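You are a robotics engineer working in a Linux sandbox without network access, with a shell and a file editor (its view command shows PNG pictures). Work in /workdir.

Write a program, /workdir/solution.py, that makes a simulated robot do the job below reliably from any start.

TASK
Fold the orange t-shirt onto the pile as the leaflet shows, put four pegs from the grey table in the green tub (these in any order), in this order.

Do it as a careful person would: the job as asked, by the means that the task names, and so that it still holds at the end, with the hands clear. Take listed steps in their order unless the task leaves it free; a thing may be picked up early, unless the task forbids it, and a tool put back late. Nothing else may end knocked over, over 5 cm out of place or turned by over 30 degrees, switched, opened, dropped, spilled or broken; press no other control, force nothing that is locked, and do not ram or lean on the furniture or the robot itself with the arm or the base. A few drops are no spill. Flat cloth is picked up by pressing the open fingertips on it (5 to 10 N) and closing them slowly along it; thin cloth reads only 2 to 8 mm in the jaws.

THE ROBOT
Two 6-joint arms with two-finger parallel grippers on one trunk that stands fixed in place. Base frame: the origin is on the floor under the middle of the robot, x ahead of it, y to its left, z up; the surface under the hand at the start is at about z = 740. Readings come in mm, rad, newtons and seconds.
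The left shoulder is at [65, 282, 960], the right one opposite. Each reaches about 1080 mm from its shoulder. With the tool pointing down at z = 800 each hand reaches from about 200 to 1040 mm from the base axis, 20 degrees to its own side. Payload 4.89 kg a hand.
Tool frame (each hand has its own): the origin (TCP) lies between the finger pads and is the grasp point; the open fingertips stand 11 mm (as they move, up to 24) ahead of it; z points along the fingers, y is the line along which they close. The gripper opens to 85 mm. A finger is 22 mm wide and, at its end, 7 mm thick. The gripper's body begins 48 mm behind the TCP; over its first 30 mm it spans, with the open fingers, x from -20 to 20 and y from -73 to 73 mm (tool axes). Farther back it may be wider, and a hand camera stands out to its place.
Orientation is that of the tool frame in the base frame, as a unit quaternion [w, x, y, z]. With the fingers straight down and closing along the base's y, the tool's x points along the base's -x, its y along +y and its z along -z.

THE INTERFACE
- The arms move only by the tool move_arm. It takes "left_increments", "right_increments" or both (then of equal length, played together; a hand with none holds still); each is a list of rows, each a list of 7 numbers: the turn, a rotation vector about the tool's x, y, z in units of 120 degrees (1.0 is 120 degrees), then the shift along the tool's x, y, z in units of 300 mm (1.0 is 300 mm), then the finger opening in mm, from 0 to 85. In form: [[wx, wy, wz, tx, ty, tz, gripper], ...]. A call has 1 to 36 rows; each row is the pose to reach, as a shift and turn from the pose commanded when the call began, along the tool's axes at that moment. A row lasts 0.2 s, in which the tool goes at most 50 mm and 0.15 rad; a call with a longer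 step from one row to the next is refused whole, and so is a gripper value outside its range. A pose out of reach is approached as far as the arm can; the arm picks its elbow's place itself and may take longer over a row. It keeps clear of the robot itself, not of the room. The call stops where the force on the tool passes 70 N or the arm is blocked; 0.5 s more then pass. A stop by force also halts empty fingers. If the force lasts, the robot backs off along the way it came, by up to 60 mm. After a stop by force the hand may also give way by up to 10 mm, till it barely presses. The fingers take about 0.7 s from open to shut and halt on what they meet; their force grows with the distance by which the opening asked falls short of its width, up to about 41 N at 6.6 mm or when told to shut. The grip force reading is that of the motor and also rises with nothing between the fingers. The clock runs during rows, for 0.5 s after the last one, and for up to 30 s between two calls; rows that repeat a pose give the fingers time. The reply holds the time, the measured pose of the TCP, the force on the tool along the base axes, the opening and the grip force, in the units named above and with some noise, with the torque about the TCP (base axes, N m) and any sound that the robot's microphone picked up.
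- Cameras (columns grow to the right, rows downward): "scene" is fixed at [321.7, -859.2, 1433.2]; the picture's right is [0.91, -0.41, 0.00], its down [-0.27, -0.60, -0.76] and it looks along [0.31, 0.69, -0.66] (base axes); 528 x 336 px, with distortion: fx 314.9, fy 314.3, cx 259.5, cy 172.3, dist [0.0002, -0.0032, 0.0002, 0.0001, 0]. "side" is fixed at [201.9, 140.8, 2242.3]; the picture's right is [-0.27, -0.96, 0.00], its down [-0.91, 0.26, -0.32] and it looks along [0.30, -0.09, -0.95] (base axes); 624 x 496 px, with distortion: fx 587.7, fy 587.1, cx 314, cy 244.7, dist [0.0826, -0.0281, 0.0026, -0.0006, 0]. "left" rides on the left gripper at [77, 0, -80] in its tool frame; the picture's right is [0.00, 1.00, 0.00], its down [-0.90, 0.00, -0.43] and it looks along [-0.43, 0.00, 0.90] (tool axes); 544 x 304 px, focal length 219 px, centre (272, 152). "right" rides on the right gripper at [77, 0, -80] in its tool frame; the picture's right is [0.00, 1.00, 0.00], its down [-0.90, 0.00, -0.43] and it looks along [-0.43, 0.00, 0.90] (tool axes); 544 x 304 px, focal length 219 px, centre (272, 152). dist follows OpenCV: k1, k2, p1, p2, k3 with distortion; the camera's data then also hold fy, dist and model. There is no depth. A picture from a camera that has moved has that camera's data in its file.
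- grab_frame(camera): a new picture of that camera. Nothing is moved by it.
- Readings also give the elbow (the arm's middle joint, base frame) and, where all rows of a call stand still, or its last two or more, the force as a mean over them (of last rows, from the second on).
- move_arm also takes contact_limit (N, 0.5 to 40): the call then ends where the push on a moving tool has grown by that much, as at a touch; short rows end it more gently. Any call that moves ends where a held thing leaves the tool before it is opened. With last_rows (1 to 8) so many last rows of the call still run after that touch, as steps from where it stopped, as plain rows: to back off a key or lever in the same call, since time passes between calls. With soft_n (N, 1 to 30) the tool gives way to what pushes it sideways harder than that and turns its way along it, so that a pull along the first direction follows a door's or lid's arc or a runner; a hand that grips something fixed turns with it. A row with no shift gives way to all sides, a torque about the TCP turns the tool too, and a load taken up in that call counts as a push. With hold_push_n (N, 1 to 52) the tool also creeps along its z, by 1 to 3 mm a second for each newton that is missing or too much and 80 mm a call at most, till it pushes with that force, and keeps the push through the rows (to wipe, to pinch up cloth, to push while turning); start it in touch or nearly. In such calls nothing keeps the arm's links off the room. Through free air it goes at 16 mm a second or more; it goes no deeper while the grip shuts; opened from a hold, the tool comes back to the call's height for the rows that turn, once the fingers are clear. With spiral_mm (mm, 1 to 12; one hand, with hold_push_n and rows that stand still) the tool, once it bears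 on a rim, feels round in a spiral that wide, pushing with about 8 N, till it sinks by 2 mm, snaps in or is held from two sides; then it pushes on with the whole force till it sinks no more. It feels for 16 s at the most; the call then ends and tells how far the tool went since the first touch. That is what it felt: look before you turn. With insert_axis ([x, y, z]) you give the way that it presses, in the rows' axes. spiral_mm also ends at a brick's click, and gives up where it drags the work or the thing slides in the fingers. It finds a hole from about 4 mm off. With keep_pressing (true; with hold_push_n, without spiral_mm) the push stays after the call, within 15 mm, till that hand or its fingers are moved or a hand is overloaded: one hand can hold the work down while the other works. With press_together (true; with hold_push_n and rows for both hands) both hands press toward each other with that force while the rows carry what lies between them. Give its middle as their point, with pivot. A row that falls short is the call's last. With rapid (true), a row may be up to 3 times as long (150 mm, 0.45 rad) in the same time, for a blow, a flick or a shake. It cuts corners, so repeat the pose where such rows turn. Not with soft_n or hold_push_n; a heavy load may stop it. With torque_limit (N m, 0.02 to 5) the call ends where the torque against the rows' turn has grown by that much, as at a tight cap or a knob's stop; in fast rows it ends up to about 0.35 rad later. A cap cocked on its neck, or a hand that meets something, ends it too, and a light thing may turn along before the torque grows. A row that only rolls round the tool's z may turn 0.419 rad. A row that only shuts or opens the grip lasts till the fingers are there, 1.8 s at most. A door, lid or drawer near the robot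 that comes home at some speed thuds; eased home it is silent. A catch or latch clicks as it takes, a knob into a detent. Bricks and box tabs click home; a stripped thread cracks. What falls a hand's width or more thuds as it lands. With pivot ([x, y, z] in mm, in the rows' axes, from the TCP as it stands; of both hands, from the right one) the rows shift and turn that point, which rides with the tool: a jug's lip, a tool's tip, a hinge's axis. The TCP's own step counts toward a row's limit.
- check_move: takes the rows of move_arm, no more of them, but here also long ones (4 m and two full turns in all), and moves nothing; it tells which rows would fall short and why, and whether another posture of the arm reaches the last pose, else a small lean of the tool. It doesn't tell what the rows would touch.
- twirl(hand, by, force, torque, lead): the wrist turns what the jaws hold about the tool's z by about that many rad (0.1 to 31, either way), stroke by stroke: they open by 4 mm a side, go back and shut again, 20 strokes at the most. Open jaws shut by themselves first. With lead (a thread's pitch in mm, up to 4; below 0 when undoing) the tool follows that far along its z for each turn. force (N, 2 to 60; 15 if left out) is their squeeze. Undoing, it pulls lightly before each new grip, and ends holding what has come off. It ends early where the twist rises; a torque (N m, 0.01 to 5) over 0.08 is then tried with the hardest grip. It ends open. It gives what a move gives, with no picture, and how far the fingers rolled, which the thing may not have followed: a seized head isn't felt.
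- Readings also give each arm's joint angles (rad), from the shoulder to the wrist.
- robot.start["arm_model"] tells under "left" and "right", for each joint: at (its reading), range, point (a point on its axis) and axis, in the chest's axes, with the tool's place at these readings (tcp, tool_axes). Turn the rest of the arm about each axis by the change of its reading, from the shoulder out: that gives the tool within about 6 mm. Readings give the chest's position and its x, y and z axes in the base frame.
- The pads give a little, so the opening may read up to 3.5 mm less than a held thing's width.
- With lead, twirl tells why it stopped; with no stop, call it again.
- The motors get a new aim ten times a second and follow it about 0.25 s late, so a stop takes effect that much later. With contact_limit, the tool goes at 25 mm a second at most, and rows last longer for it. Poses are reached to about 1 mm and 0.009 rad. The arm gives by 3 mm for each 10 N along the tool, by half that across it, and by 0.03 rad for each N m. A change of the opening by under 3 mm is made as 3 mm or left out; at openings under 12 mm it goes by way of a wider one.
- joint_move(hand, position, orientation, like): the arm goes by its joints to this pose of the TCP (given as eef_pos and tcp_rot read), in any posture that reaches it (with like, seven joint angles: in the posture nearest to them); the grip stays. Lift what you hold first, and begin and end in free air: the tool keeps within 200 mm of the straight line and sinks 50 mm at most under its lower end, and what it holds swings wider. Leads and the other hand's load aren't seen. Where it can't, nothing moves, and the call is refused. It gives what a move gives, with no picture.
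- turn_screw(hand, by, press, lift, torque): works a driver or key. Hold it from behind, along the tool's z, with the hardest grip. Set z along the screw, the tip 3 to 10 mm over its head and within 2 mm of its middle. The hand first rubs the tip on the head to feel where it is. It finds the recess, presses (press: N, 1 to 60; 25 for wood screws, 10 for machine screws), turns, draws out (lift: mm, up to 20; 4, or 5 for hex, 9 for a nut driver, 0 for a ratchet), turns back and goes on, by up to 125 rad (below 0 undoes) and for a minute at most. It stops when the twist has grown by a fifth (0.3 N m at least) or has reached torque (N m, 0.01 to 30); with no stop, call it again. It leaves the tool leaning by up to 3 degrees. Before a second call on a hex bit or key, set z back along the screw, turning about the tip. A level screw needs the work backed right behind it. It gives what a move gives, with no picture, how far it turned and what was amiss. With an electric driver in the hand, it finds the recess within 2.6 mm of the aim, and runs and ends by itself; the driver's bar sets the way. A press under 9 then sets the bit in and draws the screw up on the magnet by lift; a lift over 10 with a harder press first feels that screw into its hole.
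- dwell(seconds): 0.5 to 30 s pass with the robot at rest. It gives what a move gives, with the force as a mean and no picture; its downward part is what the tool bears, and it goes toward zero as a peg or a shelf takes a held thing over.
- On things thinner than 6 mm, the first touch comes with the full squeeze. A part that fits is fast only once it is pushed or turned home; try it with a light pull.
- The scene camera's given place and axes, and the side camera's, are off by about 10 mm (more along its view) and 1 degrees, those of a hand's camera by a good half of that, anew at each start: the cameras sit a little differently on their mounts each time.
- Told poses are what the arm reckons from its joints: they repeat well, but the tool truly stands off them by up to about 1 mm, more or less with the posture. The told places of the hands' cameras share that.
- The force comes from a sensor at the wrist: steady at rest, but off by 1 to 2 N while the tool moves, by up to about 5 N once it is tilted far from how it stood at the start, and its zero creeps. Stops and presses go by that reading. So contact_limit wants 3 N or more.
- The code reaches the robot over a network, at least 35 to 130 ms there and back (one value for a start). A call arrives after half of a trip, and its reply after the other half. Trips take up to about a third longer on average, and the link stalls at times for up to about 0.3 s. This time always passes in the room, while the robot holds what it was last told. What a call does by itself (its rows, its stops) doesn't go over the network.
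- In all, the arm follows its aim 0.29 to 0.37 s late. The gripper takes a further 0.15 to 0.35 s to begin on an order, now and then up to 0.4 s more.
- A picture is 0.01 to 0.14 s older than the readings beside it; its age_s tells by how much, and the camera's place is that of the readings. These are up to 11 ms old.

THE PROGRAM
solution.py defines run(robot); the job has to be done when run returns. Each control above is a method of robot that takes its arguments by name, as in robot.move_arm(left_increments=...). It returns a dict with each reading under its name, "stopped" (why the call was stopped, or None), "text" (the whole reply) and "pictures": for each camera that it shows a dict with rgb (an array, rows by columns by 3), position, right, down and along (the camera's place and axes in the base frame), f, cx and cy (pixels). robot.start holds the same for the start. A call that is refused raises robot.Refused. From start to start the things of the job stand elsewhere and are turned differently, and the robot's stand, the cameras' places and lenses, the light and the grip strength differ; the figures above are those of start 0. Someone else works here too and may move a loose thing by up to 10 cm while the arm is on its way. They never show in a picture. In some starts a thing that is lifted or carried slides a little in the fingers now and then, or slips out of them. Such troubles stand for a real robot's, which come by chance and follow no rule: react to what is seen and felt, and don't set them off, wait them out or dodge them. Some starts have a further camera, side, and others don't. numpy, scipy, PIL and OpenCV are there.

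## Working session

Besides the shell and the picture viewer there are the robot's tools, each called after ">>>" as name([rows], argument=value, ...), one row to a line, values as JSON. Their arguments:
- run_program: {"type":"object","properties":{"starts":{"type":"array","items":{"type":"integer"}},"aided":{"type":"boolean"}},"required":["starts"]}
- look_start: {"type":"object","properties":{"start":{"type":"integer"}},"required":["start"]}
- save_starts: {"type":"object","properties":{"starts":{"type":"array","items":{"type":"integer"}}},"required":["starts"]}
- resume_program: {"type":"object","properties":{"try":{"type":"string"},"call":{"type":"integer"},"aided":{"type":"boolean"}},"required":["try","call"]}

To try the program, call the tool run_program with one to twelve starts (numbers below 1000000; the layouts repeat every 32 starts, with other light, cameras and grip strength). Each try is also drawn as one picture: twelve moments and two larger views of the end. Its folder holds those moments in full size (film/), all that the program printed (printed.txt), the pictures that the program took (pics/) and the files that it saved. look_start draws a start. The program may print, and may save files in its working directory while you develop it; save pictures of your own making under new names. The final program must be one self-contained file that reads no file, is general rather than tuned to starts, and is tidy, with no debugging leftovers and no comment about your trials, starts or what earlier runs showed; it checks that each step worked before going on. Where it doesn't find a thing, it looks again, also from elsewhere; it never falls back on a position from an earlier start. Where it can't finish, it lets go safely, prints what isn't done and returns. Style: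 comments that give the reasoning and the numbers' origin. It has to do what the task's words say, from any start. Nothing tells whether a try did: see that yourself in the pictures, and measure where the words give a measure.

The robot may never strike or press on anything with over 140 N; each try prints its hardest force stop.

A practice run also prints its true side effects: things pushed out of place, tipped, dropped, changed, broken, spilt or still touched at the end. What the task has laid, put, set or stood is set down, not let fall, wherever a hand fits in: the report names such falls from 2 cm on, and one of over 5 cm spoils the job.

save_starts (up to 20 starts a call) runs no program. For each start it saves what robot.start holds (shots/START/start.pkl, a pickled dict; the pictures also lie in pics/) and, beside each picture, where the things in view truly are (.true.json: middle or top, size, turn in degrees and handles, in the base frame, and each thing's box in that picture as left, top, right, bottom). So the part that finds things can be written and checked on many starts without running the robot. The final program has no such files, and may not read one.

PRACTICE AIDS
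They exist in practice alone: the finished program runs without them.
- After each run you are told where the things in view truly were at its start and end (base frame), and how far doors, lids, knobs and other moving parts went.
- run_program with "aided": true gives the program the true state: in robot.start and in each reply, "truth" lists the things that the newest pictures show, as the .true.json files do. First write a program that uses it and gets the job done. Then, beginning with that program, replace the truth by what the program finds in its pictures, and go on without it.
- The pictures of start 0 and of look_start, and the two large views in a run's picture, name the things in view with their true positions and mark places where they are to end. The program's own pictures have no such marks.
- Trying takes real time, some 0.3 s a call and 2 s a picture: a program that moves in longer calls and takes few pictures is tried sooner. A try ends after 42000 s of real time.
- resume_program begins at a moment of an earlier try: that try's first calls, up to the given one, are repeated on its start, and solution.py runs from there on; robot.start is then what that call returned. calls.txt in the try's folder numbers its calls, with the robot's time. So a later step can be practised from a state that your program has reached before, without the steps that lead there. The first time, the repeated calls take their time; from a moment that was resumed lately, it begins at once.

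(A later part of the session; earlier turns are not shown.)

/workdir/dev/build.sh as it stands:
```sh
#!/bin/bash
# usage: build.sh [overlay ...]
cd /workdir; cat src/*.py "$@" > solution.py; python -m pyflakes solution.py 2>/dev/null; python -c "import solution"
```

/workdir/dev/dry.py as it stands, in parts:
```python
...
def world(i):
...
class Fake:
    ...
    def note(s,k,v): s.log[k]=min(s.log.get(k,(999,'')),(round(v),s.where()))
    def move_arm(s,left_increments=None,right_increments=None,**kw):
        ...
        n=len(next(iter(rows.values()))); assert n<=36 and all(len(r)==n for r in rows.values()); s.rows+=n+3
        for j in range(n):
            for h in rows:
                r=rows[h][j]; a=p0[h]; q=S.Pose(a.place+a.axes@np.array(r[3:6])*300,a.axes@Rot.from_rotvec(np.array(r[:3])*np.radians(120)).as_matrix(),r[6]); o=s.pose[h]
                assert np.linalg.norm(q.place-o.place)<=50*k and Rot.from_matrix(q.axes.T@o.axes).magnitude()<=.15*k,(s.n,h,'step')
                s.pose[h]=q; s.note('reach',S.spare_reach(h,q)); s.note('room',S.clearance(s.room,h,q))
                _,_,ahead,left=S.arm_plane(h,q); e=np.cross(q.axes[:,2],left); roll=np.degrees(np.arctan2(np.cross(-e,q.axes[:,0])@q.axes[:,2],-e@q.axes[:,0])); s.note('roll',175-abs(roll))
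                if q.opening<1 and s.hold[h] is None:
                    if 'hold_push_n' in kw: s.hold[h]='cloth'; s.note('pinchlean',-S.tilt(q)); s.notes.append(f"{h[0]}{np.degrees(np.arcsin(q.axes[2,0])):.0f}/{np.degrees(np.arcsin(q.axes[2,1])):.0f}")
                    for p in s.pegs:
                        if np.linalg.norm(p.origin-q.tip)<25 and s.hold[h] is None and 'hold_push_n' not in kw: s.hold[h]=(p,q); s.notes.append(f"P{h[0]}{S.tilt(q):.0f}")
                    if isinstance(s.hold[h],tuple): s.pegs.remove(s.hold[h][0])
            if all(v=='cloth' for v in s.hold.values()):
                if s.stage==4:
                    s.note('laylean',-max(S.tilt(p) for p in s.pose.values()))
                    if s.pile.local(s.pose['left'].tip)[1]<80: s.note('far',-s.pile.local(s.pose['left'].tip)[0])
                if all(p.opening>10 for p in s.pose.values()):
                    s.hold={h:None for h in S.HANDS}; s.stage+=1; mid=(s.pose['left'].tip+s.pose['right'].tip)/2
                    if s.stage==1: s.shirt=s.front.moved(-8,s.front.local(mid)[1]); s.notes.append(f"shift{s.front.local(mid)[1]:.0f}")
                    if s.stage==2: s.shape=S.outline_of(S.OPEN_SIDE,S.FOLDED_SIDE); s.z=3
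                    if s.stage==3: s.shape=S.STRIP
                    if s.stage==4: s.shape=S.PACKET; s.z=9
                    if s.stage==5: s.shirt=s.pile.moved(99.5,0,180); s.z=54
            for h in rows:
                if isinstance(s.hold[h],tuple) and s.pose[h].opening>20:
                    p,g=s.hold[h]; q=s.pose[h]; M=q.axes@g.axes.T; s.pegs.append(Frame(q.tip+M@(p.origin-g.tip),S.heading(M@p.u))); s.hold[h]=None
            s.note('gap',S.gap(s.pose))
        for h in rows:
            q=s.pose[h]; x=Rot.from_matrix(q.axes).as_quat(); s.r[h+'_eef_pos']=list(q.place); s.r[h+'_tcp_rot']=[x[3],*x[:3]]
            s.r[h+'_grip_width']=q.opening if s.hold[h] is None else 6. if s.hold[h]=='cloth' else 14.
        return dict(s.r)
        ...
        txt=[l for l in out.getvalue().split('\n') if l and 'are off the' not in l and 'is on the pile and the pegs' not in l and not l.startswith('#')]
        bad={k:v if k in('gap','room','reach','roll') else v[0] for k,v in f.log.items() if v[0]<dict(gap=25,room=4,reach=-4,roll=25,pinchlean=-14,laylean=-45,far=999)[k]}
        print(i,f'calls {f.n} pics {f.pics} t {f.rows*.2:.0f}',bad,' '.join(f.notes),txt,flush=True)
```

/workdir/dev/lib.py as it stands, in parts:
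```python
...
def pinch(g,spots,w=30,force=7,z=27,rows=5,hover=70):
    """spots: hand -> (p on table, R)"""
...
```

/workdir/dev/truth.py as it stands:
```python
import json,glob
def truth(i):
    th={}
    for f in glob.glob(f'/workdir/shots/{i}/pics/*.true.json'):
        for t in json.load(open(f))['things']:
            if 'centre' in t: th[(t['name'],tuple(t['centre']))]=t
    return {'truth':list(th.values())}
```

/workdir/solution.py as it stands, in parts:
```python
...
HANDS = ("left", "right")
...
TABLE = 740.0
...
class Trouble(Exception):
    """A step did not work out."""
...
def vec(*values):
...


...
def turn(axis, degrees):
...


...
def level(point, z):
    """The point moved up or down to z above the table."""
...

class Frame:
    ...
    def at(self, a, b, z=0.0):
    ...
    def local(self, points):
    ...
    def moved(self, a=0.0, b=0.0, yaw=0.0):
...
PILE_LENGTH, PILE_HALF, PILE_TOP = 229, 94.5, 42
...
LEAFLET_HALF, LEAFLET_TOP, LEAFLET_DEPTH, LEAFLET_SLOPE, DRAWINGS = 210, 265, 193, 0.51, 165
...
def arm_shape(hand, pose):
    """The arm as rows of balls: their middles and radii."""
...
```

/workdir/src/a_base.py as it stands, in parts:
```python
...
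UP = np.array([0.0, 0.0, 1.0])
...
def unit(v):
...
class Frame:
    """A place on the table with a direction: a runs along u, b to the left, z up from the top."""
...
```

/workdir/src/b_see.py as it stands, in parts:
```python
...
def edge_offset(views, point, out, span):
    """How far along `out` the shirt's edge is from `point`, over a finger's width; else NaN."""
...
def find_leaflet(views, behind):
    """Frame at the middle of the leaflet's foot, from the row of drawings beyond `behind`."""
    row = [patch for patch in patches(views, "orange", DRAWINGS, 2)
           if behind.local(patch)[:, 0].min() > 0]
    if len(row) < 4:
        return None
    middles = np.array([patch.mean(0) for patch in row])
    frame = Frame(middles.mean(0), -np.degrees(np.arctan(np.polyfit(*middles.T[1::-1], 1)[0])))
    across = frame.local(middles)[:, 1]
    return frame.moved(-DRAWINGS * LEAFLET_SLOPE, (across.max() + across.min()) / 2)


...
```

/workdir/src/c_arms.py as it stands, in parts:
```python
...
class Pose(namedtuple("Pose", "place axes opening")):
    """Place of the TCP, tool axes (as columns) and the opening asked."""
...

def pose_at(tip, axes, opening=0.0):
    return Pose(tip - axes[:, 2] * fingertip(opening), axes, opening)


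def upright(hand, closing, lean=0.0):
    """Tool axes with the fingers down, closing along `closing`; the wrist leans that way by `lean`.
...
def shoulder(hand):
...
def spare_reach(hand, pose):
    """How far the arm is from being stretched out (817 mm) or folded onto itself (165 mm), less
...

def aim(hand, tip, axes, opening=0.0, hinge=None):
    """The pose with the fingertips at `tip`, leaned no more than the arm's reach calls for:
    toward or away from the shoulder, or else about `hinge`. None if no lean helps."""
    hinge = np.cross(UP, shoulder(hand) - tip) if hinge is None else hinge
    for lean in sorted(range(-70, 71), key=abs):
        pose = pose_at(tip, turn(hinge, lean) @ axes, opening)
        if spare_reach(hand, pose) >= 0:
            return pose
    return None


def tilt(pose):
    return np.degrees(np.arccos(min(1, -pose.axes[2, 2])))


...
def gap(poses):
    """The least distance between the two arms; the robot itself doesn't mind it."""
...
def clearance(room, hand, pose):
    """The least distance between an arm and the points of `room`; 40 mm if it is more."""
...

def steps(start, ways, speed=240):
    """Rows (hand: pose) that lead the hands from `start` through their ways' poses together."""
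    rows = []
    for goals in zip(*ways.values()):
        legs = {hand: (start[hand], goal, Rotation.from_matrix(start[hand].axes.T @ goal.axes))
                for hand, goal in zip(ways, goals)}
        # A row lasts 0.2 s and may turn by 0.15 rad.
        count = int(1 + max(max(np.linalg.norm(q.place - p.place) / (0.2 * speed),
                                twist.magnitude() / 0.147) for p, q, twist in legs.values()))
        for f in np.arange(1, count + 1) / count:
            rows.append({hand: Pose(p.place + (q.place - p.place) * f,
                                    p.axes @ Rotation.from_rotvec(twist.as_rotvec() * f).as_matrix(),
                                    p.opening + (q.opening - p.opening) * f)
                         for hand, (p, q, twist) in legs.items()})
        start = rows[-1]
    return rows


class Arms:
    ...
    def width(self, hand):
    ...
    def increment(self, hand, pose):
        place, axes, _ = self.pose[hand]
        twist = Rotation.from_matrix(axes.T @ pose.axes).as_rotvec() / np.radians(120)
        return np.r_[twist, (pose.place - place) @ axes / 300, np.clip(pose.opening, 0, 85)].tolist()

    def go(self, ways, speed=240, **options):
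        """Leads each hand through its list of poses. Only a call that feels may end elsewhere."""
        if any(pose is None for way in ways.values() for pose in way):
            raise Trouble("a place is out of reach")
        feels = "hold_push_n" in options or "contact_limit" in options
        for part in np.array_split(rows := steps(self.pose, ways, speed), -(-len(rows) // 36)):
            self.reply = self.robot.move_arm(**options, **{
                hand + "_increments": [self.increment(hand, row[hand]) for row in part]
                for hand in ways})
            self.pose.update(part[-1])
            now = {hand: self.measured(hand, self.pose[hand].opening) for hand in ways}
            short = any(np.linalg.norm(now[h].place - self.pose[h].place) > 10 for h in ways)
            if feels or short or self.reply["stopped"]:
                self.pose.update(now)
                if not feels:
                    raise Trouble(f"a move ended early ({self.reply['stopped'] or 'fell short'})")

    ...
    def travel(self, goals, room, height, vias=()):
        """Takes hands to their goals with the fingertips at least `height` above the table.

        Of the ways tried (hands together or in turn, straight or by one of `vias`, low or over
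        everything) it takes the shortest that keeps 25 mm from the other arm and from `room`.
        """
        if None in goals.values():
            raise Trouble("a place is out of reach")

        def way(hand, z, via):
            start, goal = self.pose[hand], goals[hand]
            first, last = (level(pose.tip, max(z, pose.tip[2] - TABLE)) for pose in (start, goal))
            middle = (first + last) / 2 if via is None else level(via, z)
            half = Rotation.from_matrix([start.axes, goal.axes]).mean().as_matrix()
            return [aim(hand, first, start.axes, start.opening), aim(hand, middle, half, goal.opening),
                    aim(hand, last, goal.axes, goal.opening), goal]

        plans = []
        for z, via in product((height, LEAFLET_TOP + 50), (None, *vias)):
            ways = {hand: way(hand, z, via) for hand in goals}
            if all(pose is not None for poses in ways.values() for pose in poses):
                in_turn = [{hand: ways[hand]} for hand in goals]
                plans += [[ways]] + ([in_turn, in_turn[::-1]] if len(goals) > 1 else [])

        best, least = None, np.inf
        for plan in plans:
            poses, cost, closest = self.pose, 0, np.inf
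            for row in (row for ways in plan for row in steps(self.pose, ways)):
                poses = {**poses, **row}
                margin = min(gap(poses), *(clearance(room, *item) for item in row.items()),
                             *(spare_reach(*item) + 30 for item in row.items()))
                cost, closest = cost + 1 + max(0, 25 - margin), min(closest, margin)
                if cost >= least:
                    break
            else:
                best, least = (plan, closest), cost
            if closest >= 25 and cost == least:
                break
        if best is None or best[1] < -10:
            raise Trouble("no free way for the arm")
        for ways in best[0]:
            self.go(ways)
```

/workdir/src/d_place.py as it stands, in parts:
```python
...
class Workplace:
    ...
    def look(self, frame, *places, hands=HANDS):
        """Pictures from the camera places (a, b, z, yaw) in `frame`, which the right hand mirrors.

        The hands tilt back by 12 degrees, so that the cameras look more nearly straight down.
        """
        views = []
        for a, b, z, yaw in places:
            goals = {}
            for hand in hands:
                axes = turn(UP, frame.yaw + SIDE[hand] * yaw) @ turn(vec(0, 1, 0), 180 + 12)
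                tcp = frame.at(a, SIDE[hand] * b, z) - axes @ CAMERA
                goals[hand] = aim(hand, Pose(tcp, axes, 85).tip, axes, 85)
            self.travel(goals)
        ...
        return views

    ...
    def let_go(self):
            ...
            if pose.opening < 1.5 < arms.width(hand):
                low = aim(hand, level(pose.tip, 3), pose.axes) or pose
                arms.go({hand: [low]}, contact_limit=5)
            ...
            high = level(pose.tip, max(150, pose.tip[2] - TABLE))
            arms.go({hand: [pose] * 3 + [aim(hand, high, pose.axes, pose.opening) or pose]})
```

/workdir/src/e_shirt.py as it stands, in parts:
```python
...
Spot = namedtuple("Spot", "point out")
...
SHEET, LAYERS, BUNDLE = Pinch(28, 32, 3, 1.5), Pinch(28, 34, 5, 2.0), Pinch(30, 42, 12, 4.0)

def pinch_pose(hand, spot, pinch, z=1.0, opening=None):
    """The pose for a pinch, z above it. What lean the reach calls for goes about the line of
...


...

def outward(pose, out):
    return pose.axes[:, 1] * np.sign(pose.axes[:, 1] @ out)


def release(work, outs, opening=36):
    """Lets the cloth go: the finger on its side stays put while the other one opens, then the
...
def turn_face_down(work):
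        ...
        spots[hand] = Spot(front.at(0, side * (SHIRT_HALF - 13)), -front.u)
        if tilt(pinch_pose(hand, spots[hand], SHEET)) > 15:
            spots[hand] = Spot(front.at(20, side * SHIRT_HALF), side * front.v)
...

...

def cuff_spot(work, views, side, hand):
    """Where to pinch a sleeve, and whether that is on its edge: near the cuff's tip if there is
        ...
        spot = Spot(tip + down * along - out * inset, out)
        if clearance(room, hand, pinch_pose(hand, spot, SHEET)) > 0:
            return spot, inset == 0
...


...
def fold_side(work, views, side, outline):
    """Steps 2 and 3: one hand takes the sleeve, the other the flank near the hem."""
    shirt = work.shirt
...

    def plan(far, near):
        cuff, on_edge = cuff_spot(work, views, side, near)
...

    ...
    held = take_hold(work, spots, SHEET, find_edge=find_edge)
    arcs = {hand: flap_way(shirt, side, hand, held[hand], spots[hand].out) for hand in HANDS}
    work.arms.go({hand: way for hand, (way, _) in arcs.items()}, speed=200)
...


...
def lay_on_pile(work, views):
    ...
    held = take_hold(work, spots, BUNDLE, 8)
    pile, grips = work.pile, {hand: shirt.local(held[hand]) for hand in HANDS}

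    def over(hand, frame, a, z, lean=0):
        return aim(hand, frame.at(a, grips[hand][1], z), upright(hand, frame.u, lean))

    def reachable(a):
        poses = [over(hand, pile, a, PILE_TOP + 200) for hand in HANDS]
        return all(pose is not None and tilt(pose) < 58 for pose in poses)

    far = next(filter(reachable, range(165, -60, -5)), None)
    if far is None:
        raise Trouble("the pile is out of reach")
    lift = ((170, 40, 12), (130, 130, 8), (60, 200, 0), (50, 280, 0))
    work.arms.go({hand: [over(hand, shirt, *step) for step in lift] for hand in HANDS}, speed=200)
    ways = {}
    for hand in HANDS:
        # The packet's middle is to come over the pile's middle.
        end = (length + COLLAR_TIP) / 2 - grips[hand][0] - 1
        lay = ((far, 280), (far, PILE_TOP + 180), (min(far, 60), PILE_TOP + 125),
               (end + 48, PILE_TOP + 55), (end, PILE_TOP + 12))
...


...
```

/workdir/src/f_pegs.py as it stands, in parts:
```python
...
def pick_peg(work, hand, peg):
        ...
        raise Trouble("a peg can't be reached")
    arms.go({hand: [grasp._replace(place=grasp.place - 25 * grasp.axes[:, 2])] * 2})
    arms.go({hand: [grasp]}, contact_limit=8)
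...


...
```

View /tmp/a.png

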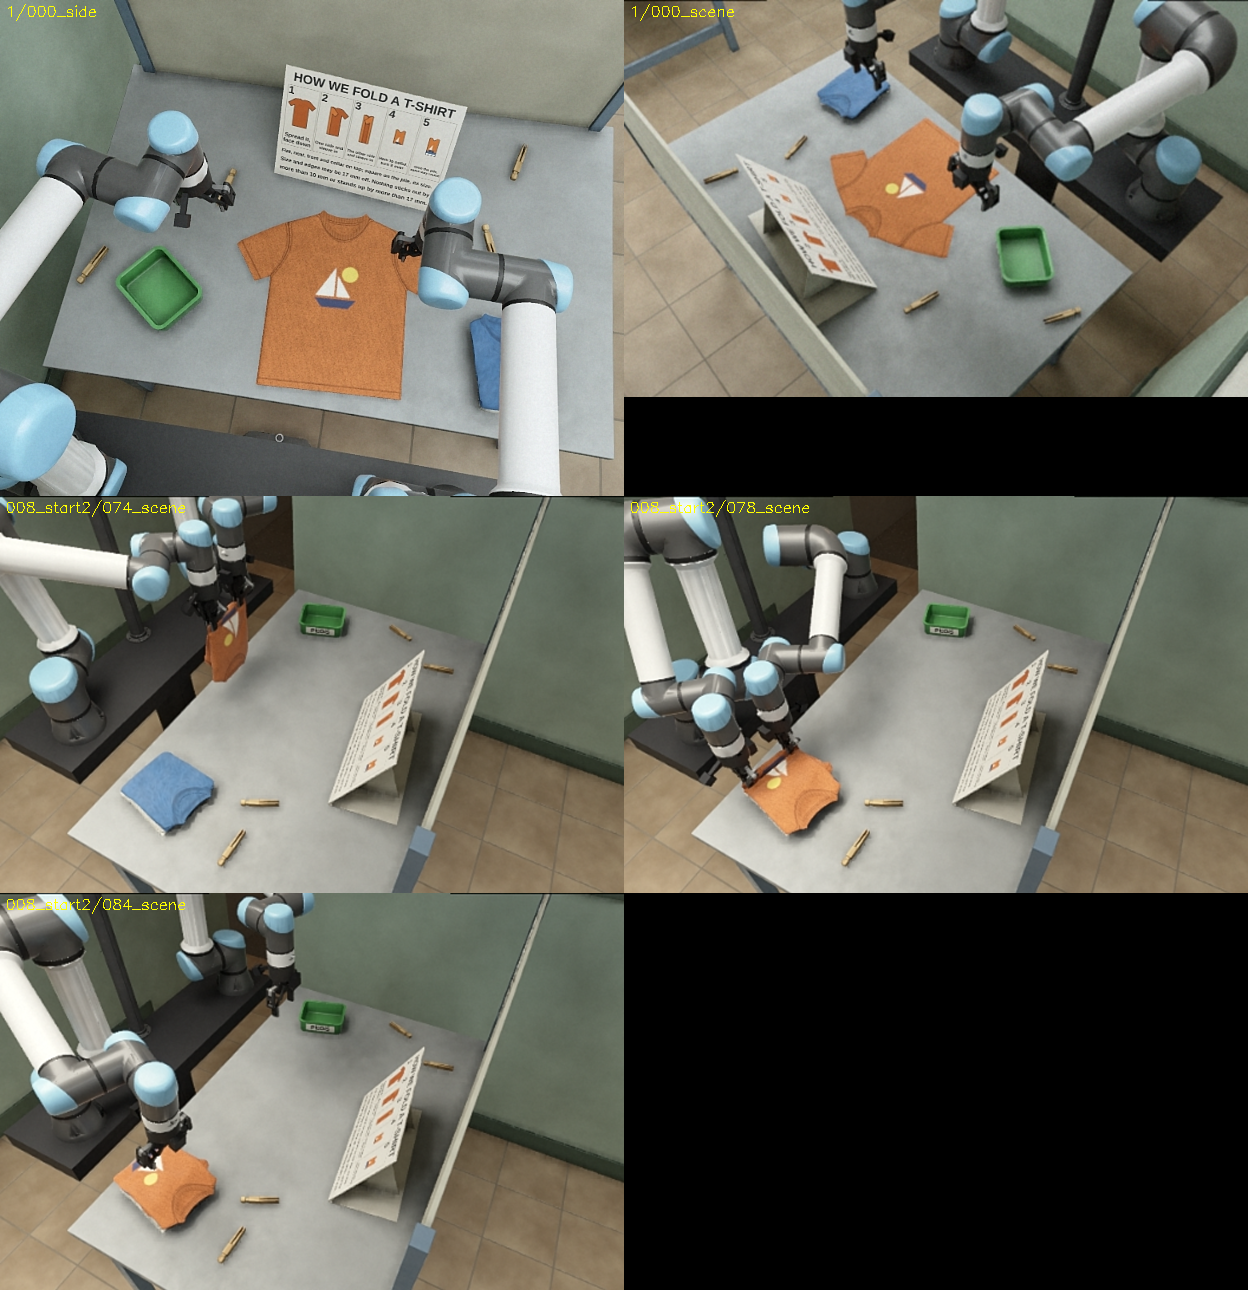

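```bash
cd /workdir; python - <<'E'
p='src/c_arms.py'; s=open(p).read()
old=s[s.index('def aim(hand'):s.index('def tilt(pose)')]
s=s.replace(old,'')
s=s.replace('''def steps(start, ways, speed=240):
    """Rows (hand: pose) that lead the hands from `start` through their ways' poses together."""
    rows = []
    for goals in zip(*ways.values()):
        legs = {hand: (start[hand], goal, Rotation.from_matrix(start[hand].axes.T @ goal.axes))
                for hand, goal in zip(ways, goals)}
''','''def eased(goals, others):
    """The goals (hand: pose), leaned about their fingertips as little as it takes to be within
    reach and to keep the arms 15 mm apart. A hand without a goal stays as it is in `others`."""

    def leaned(x):
        leans = Rotation.from_rotvec(np.c_[x.reshape(-1, 2), np.zeros(len(goals))], degrees=True)
        return {hand: pose_at(pose.tip, lean @ pose.axes, pose.opening)
                for (hand, pose), lean in zip(goals.items(), leans.as_matrix())}

    def faults(x):
        poses = leaned(x)
        margins = [spare_reach(*item) for item in poses.items()]
        return np.r_[x / 10, np.minimum(0, margins + [0.3 * (gap({**others, **poses}) - 15)])]

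    x = np.zeros(2 * len(goals))
    return leaned(least_squares(faults, x, max_nfev=40).x) if faults(x).any() else goals


def steps(start, ways, speed=240, ease=True):
    """Rows (hand: pose) that lead the hands from `start` through their ways' poses together."""
    rows = []
    for poses in zip(*ways.values()):
        goals = eased(dict(zip(ways, poses)), start) if ease else dict(zip(ways, poses))
        legs = {hand: (start[hand], goal, Rotation.from_matrix(start[hand].axes.T @ goal.axes))
                for hand, goal in goals.items()}
''')
s=s.replace("        start = rows[-1]\n","        start = {**start, **goals}\n")
s=s.replace('''    def go(self, ways, speed=240, **options):''','''    def go(self, ways, speed=240, ease=True, **options):''')
s=s.replace('''        if any(pose is None for way in ways.values() for pose in way):
            raise Trouble("a place is out of reach")
''','')
s=s.replace('''        for part in np.array_split(rows := steps(self.pose, ways, speed), -(-len(rows) // 36)):
''','''        rows = steps(self.pose, ways, speed, ease)
        for part in np.array_split(rows, -(-len(rows) // 36)):
''')
old=s[s.index('        if None in goals.values():'):]
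new='''
        def way(hand, z, via):
            start, goal = self.pose[hand], goals[hand]
            first, last = (level(pose.tip, max(z, pose.tip[2] - TABLE)) for pose in (start, goal))
            middle = (first + last) / 2 if via is None else level(via, z)
            half = Rotation.from_matrix([start.axes, goal.axes]).mean().as_matrix()
            return [pose_at(first, start.axes, start.opening), pose_at(middle, half, goal.opening),
                    pose_at(last, goal.axes, goal.opening), goal]

        def rate(plan, limit):
            poses, cost, closest = self.pose, 0, np.inf
            for ways in plan:
                for row in steps(poses, ways):
                    poses = {**poses, **row}
                    margin = min(gap(poses) + 10, *(clearance(room, *item) for item in row.items()),
                                 *(10 * (spare_reach(*item) + 5) for item in row.items()))
                    cost, closest = cost + 1 + max(0, 20 - margin), min(closest, margin)
                    if cost >= limit:
                        return np.inf, closest
            return cost, closest

        goals, best, least, closest = eased(goals, self.pose), None, np.inf, -np.inf
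        for z, via in product((height, LEAFLET_TOP + 50), (None, *vias)):
            together = {hand: way(hand, z, via) for hand in goals}
            in_turn = [{hand: together[hand]} for hand in goals]
            for plan in [[together], in_turn, in_turn[::-1]][:2 * len(goals) - 1]:
                if closest < 20:
                    cost, margin = rate(plan, least)
                    if cost < least:
                        best, least, closest = plan, cost, margin
        if closest < -15:
            raise Trouble("no free way for the arm")
        for ways in best:
            self.go(ways)
'''
s=s.replace(old,new).replace("keeps 25 mm from the other arm and from `room`","keeps clear of the other arm and of `room`")
open(p,'w').write(s)

import re
for p in ('src/d_place.py','src/e_shirt.py','src/f_pegs.py'):
    s=open(p).read()
    if 'd_place' in p:
        s=s.replace("goals[hand] = aim(hand, Pose(tcp, axes, 85).tip, axes, 85)","goals[hand] = Pose(tcp, axes, 85)")
        s=s.replace("pose.axes) or pose","pose.axes)").replace("pose.opening) or pose","pose.opening)")
    if 'e_shirt' in p:
        old=s[s.index('def pinch_pose'):s.index('def outward')]
        new='''def pinch_pose(hand, spot, pinch):
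    """The pose from which a pinch starts, its lowest corner 1 mm above the table. What lean the
    reach calls for goes mostly about the line of closing, as both fingers then still touch."""
    leans = sorted(product(range(-28, 29, 2), range(0, 21)), key=lambda x: np.hypot(x[0], 3 * x[1]))
    for aside, less in leans:
        axes = turn(spot.out, aside) @ upright(hand, spot.out, pinch.lean - less)
        corner = 11 * abs(axes[2, 0]) + (pinch.opening / 2 + 7) * abs(axes[2, 1])
        tip = level(spot.point + spot.out * (pinch.opening / 2 - pinch.depth), corner + 1)
        pose = pose_at(tip, axes, pinch.opening)
        if min(spare_reach(hand, p) for p in (pose, closing(pose, spot.out, 0))) > 0:
            return pose
    raise Trouble("the shirt's edge is out of reach")


def closing(pose, out, opening):
    """The pose at a smaller opening, with the inner finger where it was and the lower one too."""
    y, half = outward(pose, out), (pose.opening - opening) / 2
    return pose_at(pose.tip - half * vec(y[0], y[1], abs(y[2])), pose.axes, opening)


def backed(pose, distance):
    return pose._replace(place=pose.place - distance * pose.axes[:, 2])


def take_hold(work, spots, pinch, z=1.5, find_edge=HANDS):
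    """Pinches the cloth at each hand's spot, whose edge lies z high. Gives the points held."""
    arms, held = work.arms, {}
    for attempt in range(4):
        todo = {hand: spot for hand, spot in spots.items() if hand not in held}
        work.travel({hand: backed(pinch_pose(hand, spot, pinch), 55) for hand, spot in todo.items()},
                    height=55 if attempt else 90)
        for hand, (point, out) in todo.items():
            view = arms.view(hand)
            if hand in find_edge:
                off = edge_offset([view], level(point, z), out, 25)
                if np.isnan(off):
                    raise Trouble("the shirt's edge is not where it was")
                # After a miss the fingers take a little more, then a little less.
                todo[hand] = Spot(point + out * (off + (0, -3, 3, -6)[attempt]), out)
        down = {hand: pinch_pose(hand, spot, pinch) for hand, spot in todo.items()}
        arms.go({hand: [backed(pose, 30), backed(pose, 8), pose] for hand, pose in down.items()},
                ease=False)
        openings = pinch.opening * np.r_[1, 1, np.linspace(1, 0, 9)[1:], 0, 0]
        arms.go({hand: [closing(pose, todo[hand].out, opening) for opening in openings]
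                 for hand, pose in down.items()}, ease=False, hold_push_n=7)
        held.update({hand: spot.point - spot.out * pinch.depth for hand, spot in todo.items()
                     if arms.width(hand) >= pinch.least})
        if len(held) == len(spots):
            return held
        release(work, {hand: spot.out for hand, spot in todo.items() if hand not in held})
    raise Trouble("the cloth won't be pinched")


'''
        s=s.replace(old,new)
        s=s.replace("def cuff_spot(work, views, side, hand):","def cuff_spot(work, views, side, hand):")
        old=s[s.index('    def plan(far, near):'):s.index('    arcs = {hand: flap_way')]
        new='''    far, near = HANDS[::side]
    cuff, on_edge = cuff_spot(work, views, side, near)
    spots = {far: flank, near: cuff}
    held = take_hold(work, spots, SHEET, find_edge=HANDS if on_edge else [far])
'''
        s=s.replace(old,new).replace("""Steps 2 and 3: one hand takes the sleeve, the other the flank near the hem.""","""Steps 2 and 3: the hand of that side takes the flank near the hem, the other the sleeve.""")
        old=s[s.index('    def over(hand, frame'):s.index('    lift = (')]
        new='''    def over(hand, frame, a, z, lean=0):
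        return pose_at(frame.at(a, grips[hand][1], z), upright(hand, frame.u, lean))

    def reachable(frame, a):
        poses = eased({hand: over(hand, frame, a, PILE_TOP + 220) for hand in HANDS}, {})
        return all(spare_reach(*item) > -2 and tilt(item[1]) < 55 for item in poses.items())

    for aside, far in product(range(0, 140, 10), (165, 150, 135)):
        pile = work.pile.moved(0, aside)
        if reachable(pile, far):
            break
    else:
        raise Trouble("the pile is out of reach")
'''
        s=s.replace(old,new).replace("pile, grips = work.pile, {hand:","grips = {hand:").replace("(min(far, 60), PILE_TOP","(60, PILE_TOP")
    s=re.sub(r'aim\(hand, ','pose_at(',s)
    if 'f_pegs' in p:
        s=s.replace("pose_at(grasp.tip - 70 * grasp.axes[:, 2], grasp.axes, 60)","backed(grasp, 70)._replace(opening=60)")
        s=s.replace("[grasp._replace(place=grasp.place - 25 * grasp.axes[:, 2])] * 2","[backed(grasp, 22)] * 2").replace("[pose_at(grasp.tip - 45 * grasp.axes[:, 2], grasp.axes)]","[backed(grasp, 45)]")
    open(p,'w').write(s)
p='src/b_see.py'; s=open(p).read(); s=s.replace("frame.moved(-DRAWINGS * LEAFLET_SLOPE,","frame.moved(-DRAWINGS * LEAFLET_SLOPE - 12,"); open(p,'w').write(s)
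s=open('dev/dry.py').read(); s=s.replace("dict(gap=25,","dict(gap=12,").replace("if s.pile.local(s.pose['left'].tip)[1]<80: s.note('far',-s.pile.local(s.pose['left'].tip)[0])","s.note('far',-s.pile.local(s.pose['left'].tip)[0]); s.aside=s.pile.local(s.pose['left'].tip)[1]-70").replace("s.shirt=s.pile.moved(99.5,0,180); s.z=54","s.shirt=s.pile.moved(99.5,0,180); s.z=54; s.notes.append(f'aside{s.aside:.0f}')").replace("far=999","far=-999").replace("if v[0]<dict(","if (k=='far' and v[0]>-160) or v[0]<dict(")
s=s.replace("""s.notes.append(f"{h[0]}{np.degrees(np.arcsin(q.axes[2,0])):.0f}/{np.degrees(np.arcsin(q.axes[2,1])):.0f}")""","""abs(q.axes[2,0])>.01 and s.notes.append(f"{s.stage}{h[0]}{np.degrees(np.arcsin(q.axes[2,0])):.0f}/{np.degrees(np.arcsin(q.axes[2,1])):.0f}")""").replace("""s.notes.append(f"P{h[0]}{S.tilt(q):.0f}")""","""S.tilt(q)>8 and s.notes.append(f"P{h[0]}{S.tilt(q):.0f}")""").replace("f'calls {f.n} pics {f.pics} t {f.rows*.2:.0f}',","f.n,").replace("pinchlean=-14","pinchlean=-999")
open('dev/dry.py','w').write(s)
E
cat > dev/dryall.sh <<'E'
#!/bin/bash
cd /workdir; export OMP_NUM_THREADS=1 OPENBLAS_NUM_THREADS=1
L=${@:-$(seq 0 31)}; echo $L | tr ' ' '\n' | xargs -P2 -n2 python dev/dry.py > /tmp/dry.txt 2>&1; sort -n /tmp/dry.txt | cut -c1-330
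E
chmod +x dev/dryall.sh; dev/build.sh; grep -n "aim(" solution.py; time dev/dryall.sh
```

```text
0 108 {} shift35 aside1 Pr10 []
1 108 {'roll': (11, 'lay_on_pi.slide_off'), 'gap': (11, 'fold_side.take_hold.travel.travel')} 0r12/-1 shift0 aside0 Pr10 []
2 117 {'gap': (1, 'lay_on_pi.slide_off')} shift-0 aside1 Pl10 []
3 108 {} shift-0 aside1 []
4 117 {'gap': (5, 'fold_side.take_hold'), 'laylean': -53, 'far': -150} shift-0 aside1 Pl14 []
5 108 {'gap': (0, 'fold_side.take_hold')} shift0 3l-2/-5 aside1 []
6 108 {'roll': (12, 'lay_on_pi.slide_off'), 'gap': (-10, 'misfit_on.look.travel.travel')} 0r6/-2 shift-20 aside1 Pr15 []
7 108 {'gap': (8, 'fold_side.take_hold')} shift15 aside1 []
8 117 {} shift-35 aside0 Pl21 []
9 108 {'gap': (11, 'misfit_on.look.travel.travel')} shift40 3r-4/4 aside1 []
10 109 {'gap': (3, 'fold_side.take_hold'), 'laylean': -47} shift-30 aside1 Pr15 []
11 35 {'reach': (-171, 'fold_hem'), 'room': (-59, 'fold_hem.release'), 'gap': (-37, 'fold_hem')} 0r18/3 shift7 2l12/-3 ['The shirt is not on the pile and the pegs are not in the tub: no free way for the arm.']
12 139 {} shift25 aside1 ['Not all pegs are in the tub: 3 went in and 0 lie on the table.']
13 108 {} shift25 aside1 Pr15 []
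14 117 {'gap': (6, 'fold_side.take_hold')} shift0 aside0 Pl15 []
15 117 {'room': (3, 'pass_on.pick_peg'), 'gap': (10, 'fold_side.take_hold')} shift65 3r-6/3 aside1 Pl20 []
16 108 {} shift-0 3r-12/2 aside0 []
17 108 {} shift20 aside1 []
18 108 {} shift-0 aside1 Pr42 []
19 109 {} shift5 aside1 []
20 108 {'room': (0, 'put_in_tu.pick_peg.travel.travel'), 'gap': (8, 'misfit_on.look.travel.travel')} shift45 aside0 []
21 108 {'room': (3, 'fold_side.take_hold'), 'gap': (1, 'fold_side.take_hold')} shift-20 3l-10/-3 3r-16/-2 aside1 []
22 117 {} shift-20 aside1 Pl10 []
23 109 {'room': (1, 'fold_side.take_hold')} shift-20 3l-2/-5 3r-20/-0 aside0 []
24 108 {} shift10 3r-24/-1 aside0 Pr35 []
25 108 {} 0l6/2 shift-0 aside0 []
26 42 {'gap': (11, 'fold_side.take_hold'), 'far': 215} shift-35 aside355 ['The shirt is not on the pile and the pegs are not in the tub: the pile is out of reach.']
27 117 {} shift5 aside0 Pl25 []
28 108 {} shift30 aside1 []
29 108 {} shift-5 aside1 Pr14 []
30 109 {'room': (1, 'fold_side.take_hold')} shift-5 aside1 Pr15 []
31 42 {'gap': (-7, 'fold_side.take_hold'), 'far': 247} shift0 aside344 ['The shirt is not on the pile and the pegs are not in the tub: the pile is out of reach.']
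real	2m42.571s
user	5m18.000s
sys	0m3.900s
```

```bash
cd /workdir; cat > /tmp/g.py <<'E'
import sys; sys.path[:0]=['.','dev']
import dry, solution as S, numpy as np
from solution import *
N=['upper','elbow','fore','w1','w2','w3','cam','f','k','f','k']
def who(P):
    (p,r),(q,s)=(arm_shape(h,P[h]) for h in HANDS); D=cdist(p,q)-r[:,None]-s; i,j=np.unravel_index(D.argmin(),D.shape); return round(D.min()),N[i%11],int(i//11),N[j%11],int(j//11)
for i in (31,5,21,10,2,8):
    front,pile,*_=dry.world(i); sh=front.moved(-8); print(i,end=' ')
    for side in (1,-1):
        far,near=HANDS[::side]; out=.51*sh.u+.86*side*sh.v
        P={far:pinch_pose(far,Spot(sh.at(375,side*166),side*sh.v),SHEET),near:pinch_pose(near,Spot(sh.at(103,side*253),out),SHEET)}
        print(who(P),who({h:backed(p,55) for h,p in P.items()}),end=' ')
    print()
E
python /tmp/g.py; ls runs/006_start8/pics | head -50 | tr '\n' ' '
```

```text
31 (51, 'fore', 5, 'w3', 0) (41, 'fore', 5, 'w3', 0) (1, 'w3', 0, 'fore', 5) (-11, 'w3', 0, 'fore', 5) 
5 (43, 'fore', 5, 'w3', 0) (33, 'fore', 5, 'w3', 0) (8, 'w3', 0, 'fore', 5) (-4, 'w3', 0, 'fore', 5) 
21 (12, 'fore', 5, 'w3', 0) (2, 'fore', 5, 'w3', 0) (7, 'w3', 0, 'fore', 5) (0, 'w3', 0, 'fore', 5) 
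10 (49, 'fore', 5, 'w3', 0) (38, 'fore', 5, 'w3', 0) (14, 'w3', 0, 'fore', 5) (1, 'w3', 0, 'fore', 5) 
2 (63, 'w2', 0, 'w1', 0) (57, 'fore', 6, 'w3', 0) (62, 'w1', 0, 'w2', 0) (55, 'w3', 0, 'fore', 6) 
8 (61, 'fore', 6, 'w3', 0) (48, 'fore', 5, 'w3', 0) (38, 'w3', 0, 'fore', 6) (24, 'w3', 0, 'fore', 5) 
000_left.json 000_left.png 000_right.json 000_right.png 000_scene.json 000_scene.png 000_side.json 000_side.png 007_left.json 007_left.png 008_right.json 008_right.png 012_left.json 012_left.png 021_left.json 021_left.png 022_right.json 022_right.png 023_side.json 023_side.png 029_left.json 029_left.png 038_right.json 038_right.png 039_left.json 039_left.png 040_side.json 040_side.png 046_left.json 046_left.png 
```

```bash
cd /workdir; python - <<'E'
p='src/c_arms.py'; s=open(p).read()
s=s.replace('''    x = np.zeros(2 * len(goals))
    return leaned(least_squares(faults, x, max_nfev=40).x) if faults(x).any() else goals
''','''    # The search starts from the poses as asked or from upright ones, whichever is less amiss.
    righted = np.concatenate([np.degrees(np.cross(UP, pose.axes[:, 2]))[:2] for pose in goals.values()])
    x = min(0 * righted, righted, key=lambda x: np.linalg.norm(faults(x)))
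    return leaned(least_squares(faults, x, max_nfev=40).x) if faults(x).any() else goals
''')
open(p,'w').write(s)
p='src/e_shirt.py'; s=open(p).read()
old=s[s.index('def pinch_pose'):s.index('def closing(')]
new='''def pinch_poses(spots, pinch):
    """The poses from which the pinches start, with the lowest corner 1 mm above the table.

    Where reach or the other arm calls for a lean, it goes mostly about the line of closing, as
    both fingers then still touch. A lean that lifts the outer finger counts most.
    """
    leans = sorted(product(range(-28, 29, 2), range(-15, 9)),
                   key=lambda x: np.hypot(x[0], max(1.5 * x[1], -3 * x[1])))
    poses = {}
    for hand, (point, out) in spots.items():
        for aside, more in leans:
            axes = turn(out, aside) @ upright(hand, out, pinch.lean + more)
            corner = 11 * abs(axes[2, 0]) + (pinch.opening / 2 + 7) * abs(axes[2, 1])
            tip = level(point + out * (pinch.opening / 2 - pinch.depth), corner + 1)
            poses[hand] = pose = pose_at(tip, axes, pinch.opening)
            if (min(spare_reach(hand, pose), spare_reach(hand, closing(pose, out, 0))) > 0
                    and (len(poses) == 1 or gap(poses) > 15)):
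                break
        else:
            raise Trouble("the shirt's edge is out of reach")
    return poses


'''
s=s.replace(old,new)
s=s.replace('''        work.travel({hand: backed(pinch_pose(hand, spot, pinch), 55) for hand, spot in todo.items()},
                    height=55 if attempt else 90)''','''        down = pinch_poses(todo, pinch)
        work.travel({hand: backed(pose, 55) for hand, pose in down.items()}, 55 if attempt else 90)''')
s=s.replace("down = {hand: pinch_pose(hand, spot, pinch) for hand, spot in todo.items()}","down = pinch_poses(todo, pinch)")
s=s.replace("tilt(pinch_pose(hand, spots[hand], SHEET)) > 15","spare_reach(hand, pose_at(spots[hand].point, upright(hand, front.u))) < -50")
s=s.replace("clearance(room, hand, pinch_pose(hand, spot, SHEET)) > 0","clearance(room, hand, pinch_poses({hand: spot}, SHEET)[hand]) > 0")
s=s.replace("spots = {far: flank, near: cuff}","spots = {near: cuff, far: flank}")
s=s.replace('''    for aside, far in product(range(0, 140, 10), (165, 150, 135)):
        pile = work.pile.moved(0, aside)
''','''    nearer = unit(level(shoulder("left"), 0) - work.pile.origin)
    for short, far in product(range(0, 150, 10), (165, 150, 135)):
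        pile = Frame(work.pile.origin + short * nearer, work.pile.yaw)
''')
open(p,'w').write(s)
s=open('dev/dry.py').read(); s=s.replace("s.aside=s.pile.local(s.pose['left'].tip)[1]-70","s.aside=s.pile.local(s.pose['left'].tip)[1]-70")
open('dev/dry.py','w').write(s)
E
dev/build.sh; time dev/dryall.sh 1 2 5 6 10 11 21 26 31 4
```

```text
1 108 {'roll': (11, 'lay_on_pi.slide_off'), 'gap': (11, 'fold_side.take_hold.travel.travel')} 0r12/-1 shift0 aside0 Pr10 []
2 117 {'gap': (1, 'lay_on_pi.slide_off')} shift-0 aside1 Pl10 []
4 117 {'gap': (9, 'fold_side.take_hold'), 'laylean': -53, 'far': -150} shift-0 2r2/4 aside1 Pl14 []
5 108 {'gap': (10, 'fold_side.take_hold')} shift0 2r4/6 3l-2/-5 aside1 []
6 108 {'roll': (12, 'lay_on_pi.slide_off'), 'gap': (-10, 'misfit_on.look.travel.travel')} 0r6/-2 shift-20 aside1 Pr15 []
10 109 {'laylean': -47} shift-30 2r2/6 aside1 Pr15 []
11 109 {'roll': (12, 'lay_on_pi.slide_off'), 'gap': (10, 'fold_side.take_hold'), 'laylean': -53, 'far': -93} 0r18/3 shift7 2l12/-3 aside80 []
21 108 {'room': (3, 'fold_side.take_hold'), 'gap': (8, 'misfit_on.look.travel.travel')} shift-20 3l-10/-3 3r-16/-2 aside1 []
26 108 {'gap': (11, 'fold_side.take_hold'), 'laylean': -55, 'far': -73} shift-35 aside51 Pr10 []
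31 108 {'gap': (11, 'fold_side.take_hold'), 'laylean': -52, 'far': -66} shift0 2r2/10 aside40 []
real	1m8.046s
user	1m52.673s
sys	0m1.252s
```

```bash
cd /workdir; ls; wc -l src/*; cat dev/build.sh; cat dev/o_log.py
```

```text
dev
pics
runs
shots
solution.py
src
start0
  117 src/a_base.py
  209 src/b_see.py
  208 src/c_arms.py
  115 src/d_place.py
  296 src/e_shirt.py
  188 src/f_pegs.py
 1133 total
#!/bin/bash
# usage: build.sh [overlay ...]
cd /workdir; cat src/*.py "$@" > solution.py; python -m pyflakes solution.py 2>/dev/null; python -c "import solution"


import traceback as _tb, time as _time
_LOG = []
def _where():
    n = [f.name for f in _tb.extract_stack() if f.filename.endswith("solution.py")]
    return ".".join(x for x in n if x not in ("run", "go", "fold_shirt", "clear_pegs", "_where", "_go", "_note", "_run", "_view"))
def _note(*a):
    with open("log.txt", "a") as f: print(*a, file=f)
_go0 = Arms.go
_N = [0, _time.time()]
def _go(self, ways, speed=240, **o):
    try:
        _go0(self, ways, speed, **o)
    finally:
        r = self.reply
        _note(f"{r['t']:.1f} {_time.time()-_N[1]:.0f}s", _where(), *[f"{h[0]} tip{np.round(self.pose[h].tip - vec(0,0,TABLE)).astype(int)} err{np.round(vec(*r[h+'_eef_pos'])-ways[h][-1].place,1) if ways[h][-1] else None} w{r[h+'_grip_width']} f{np.round(r[h+'_contact_force']).astype(int)}" for h in ways], r.get("stopped") or "",
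              [l for l in r.get("text", "").split("\n") if l and not l.startswith(("t:", "left_", "right_", "chest", "left joints", "right joints"))] or "")
Arms.go = _go
_view0 = Arms.view
def _view(self, hand):
    v = _view0(self, hand); _N[0] += 1; _note("   pic", _N[0], hand, _where()); return v
Arms.view = _view
```

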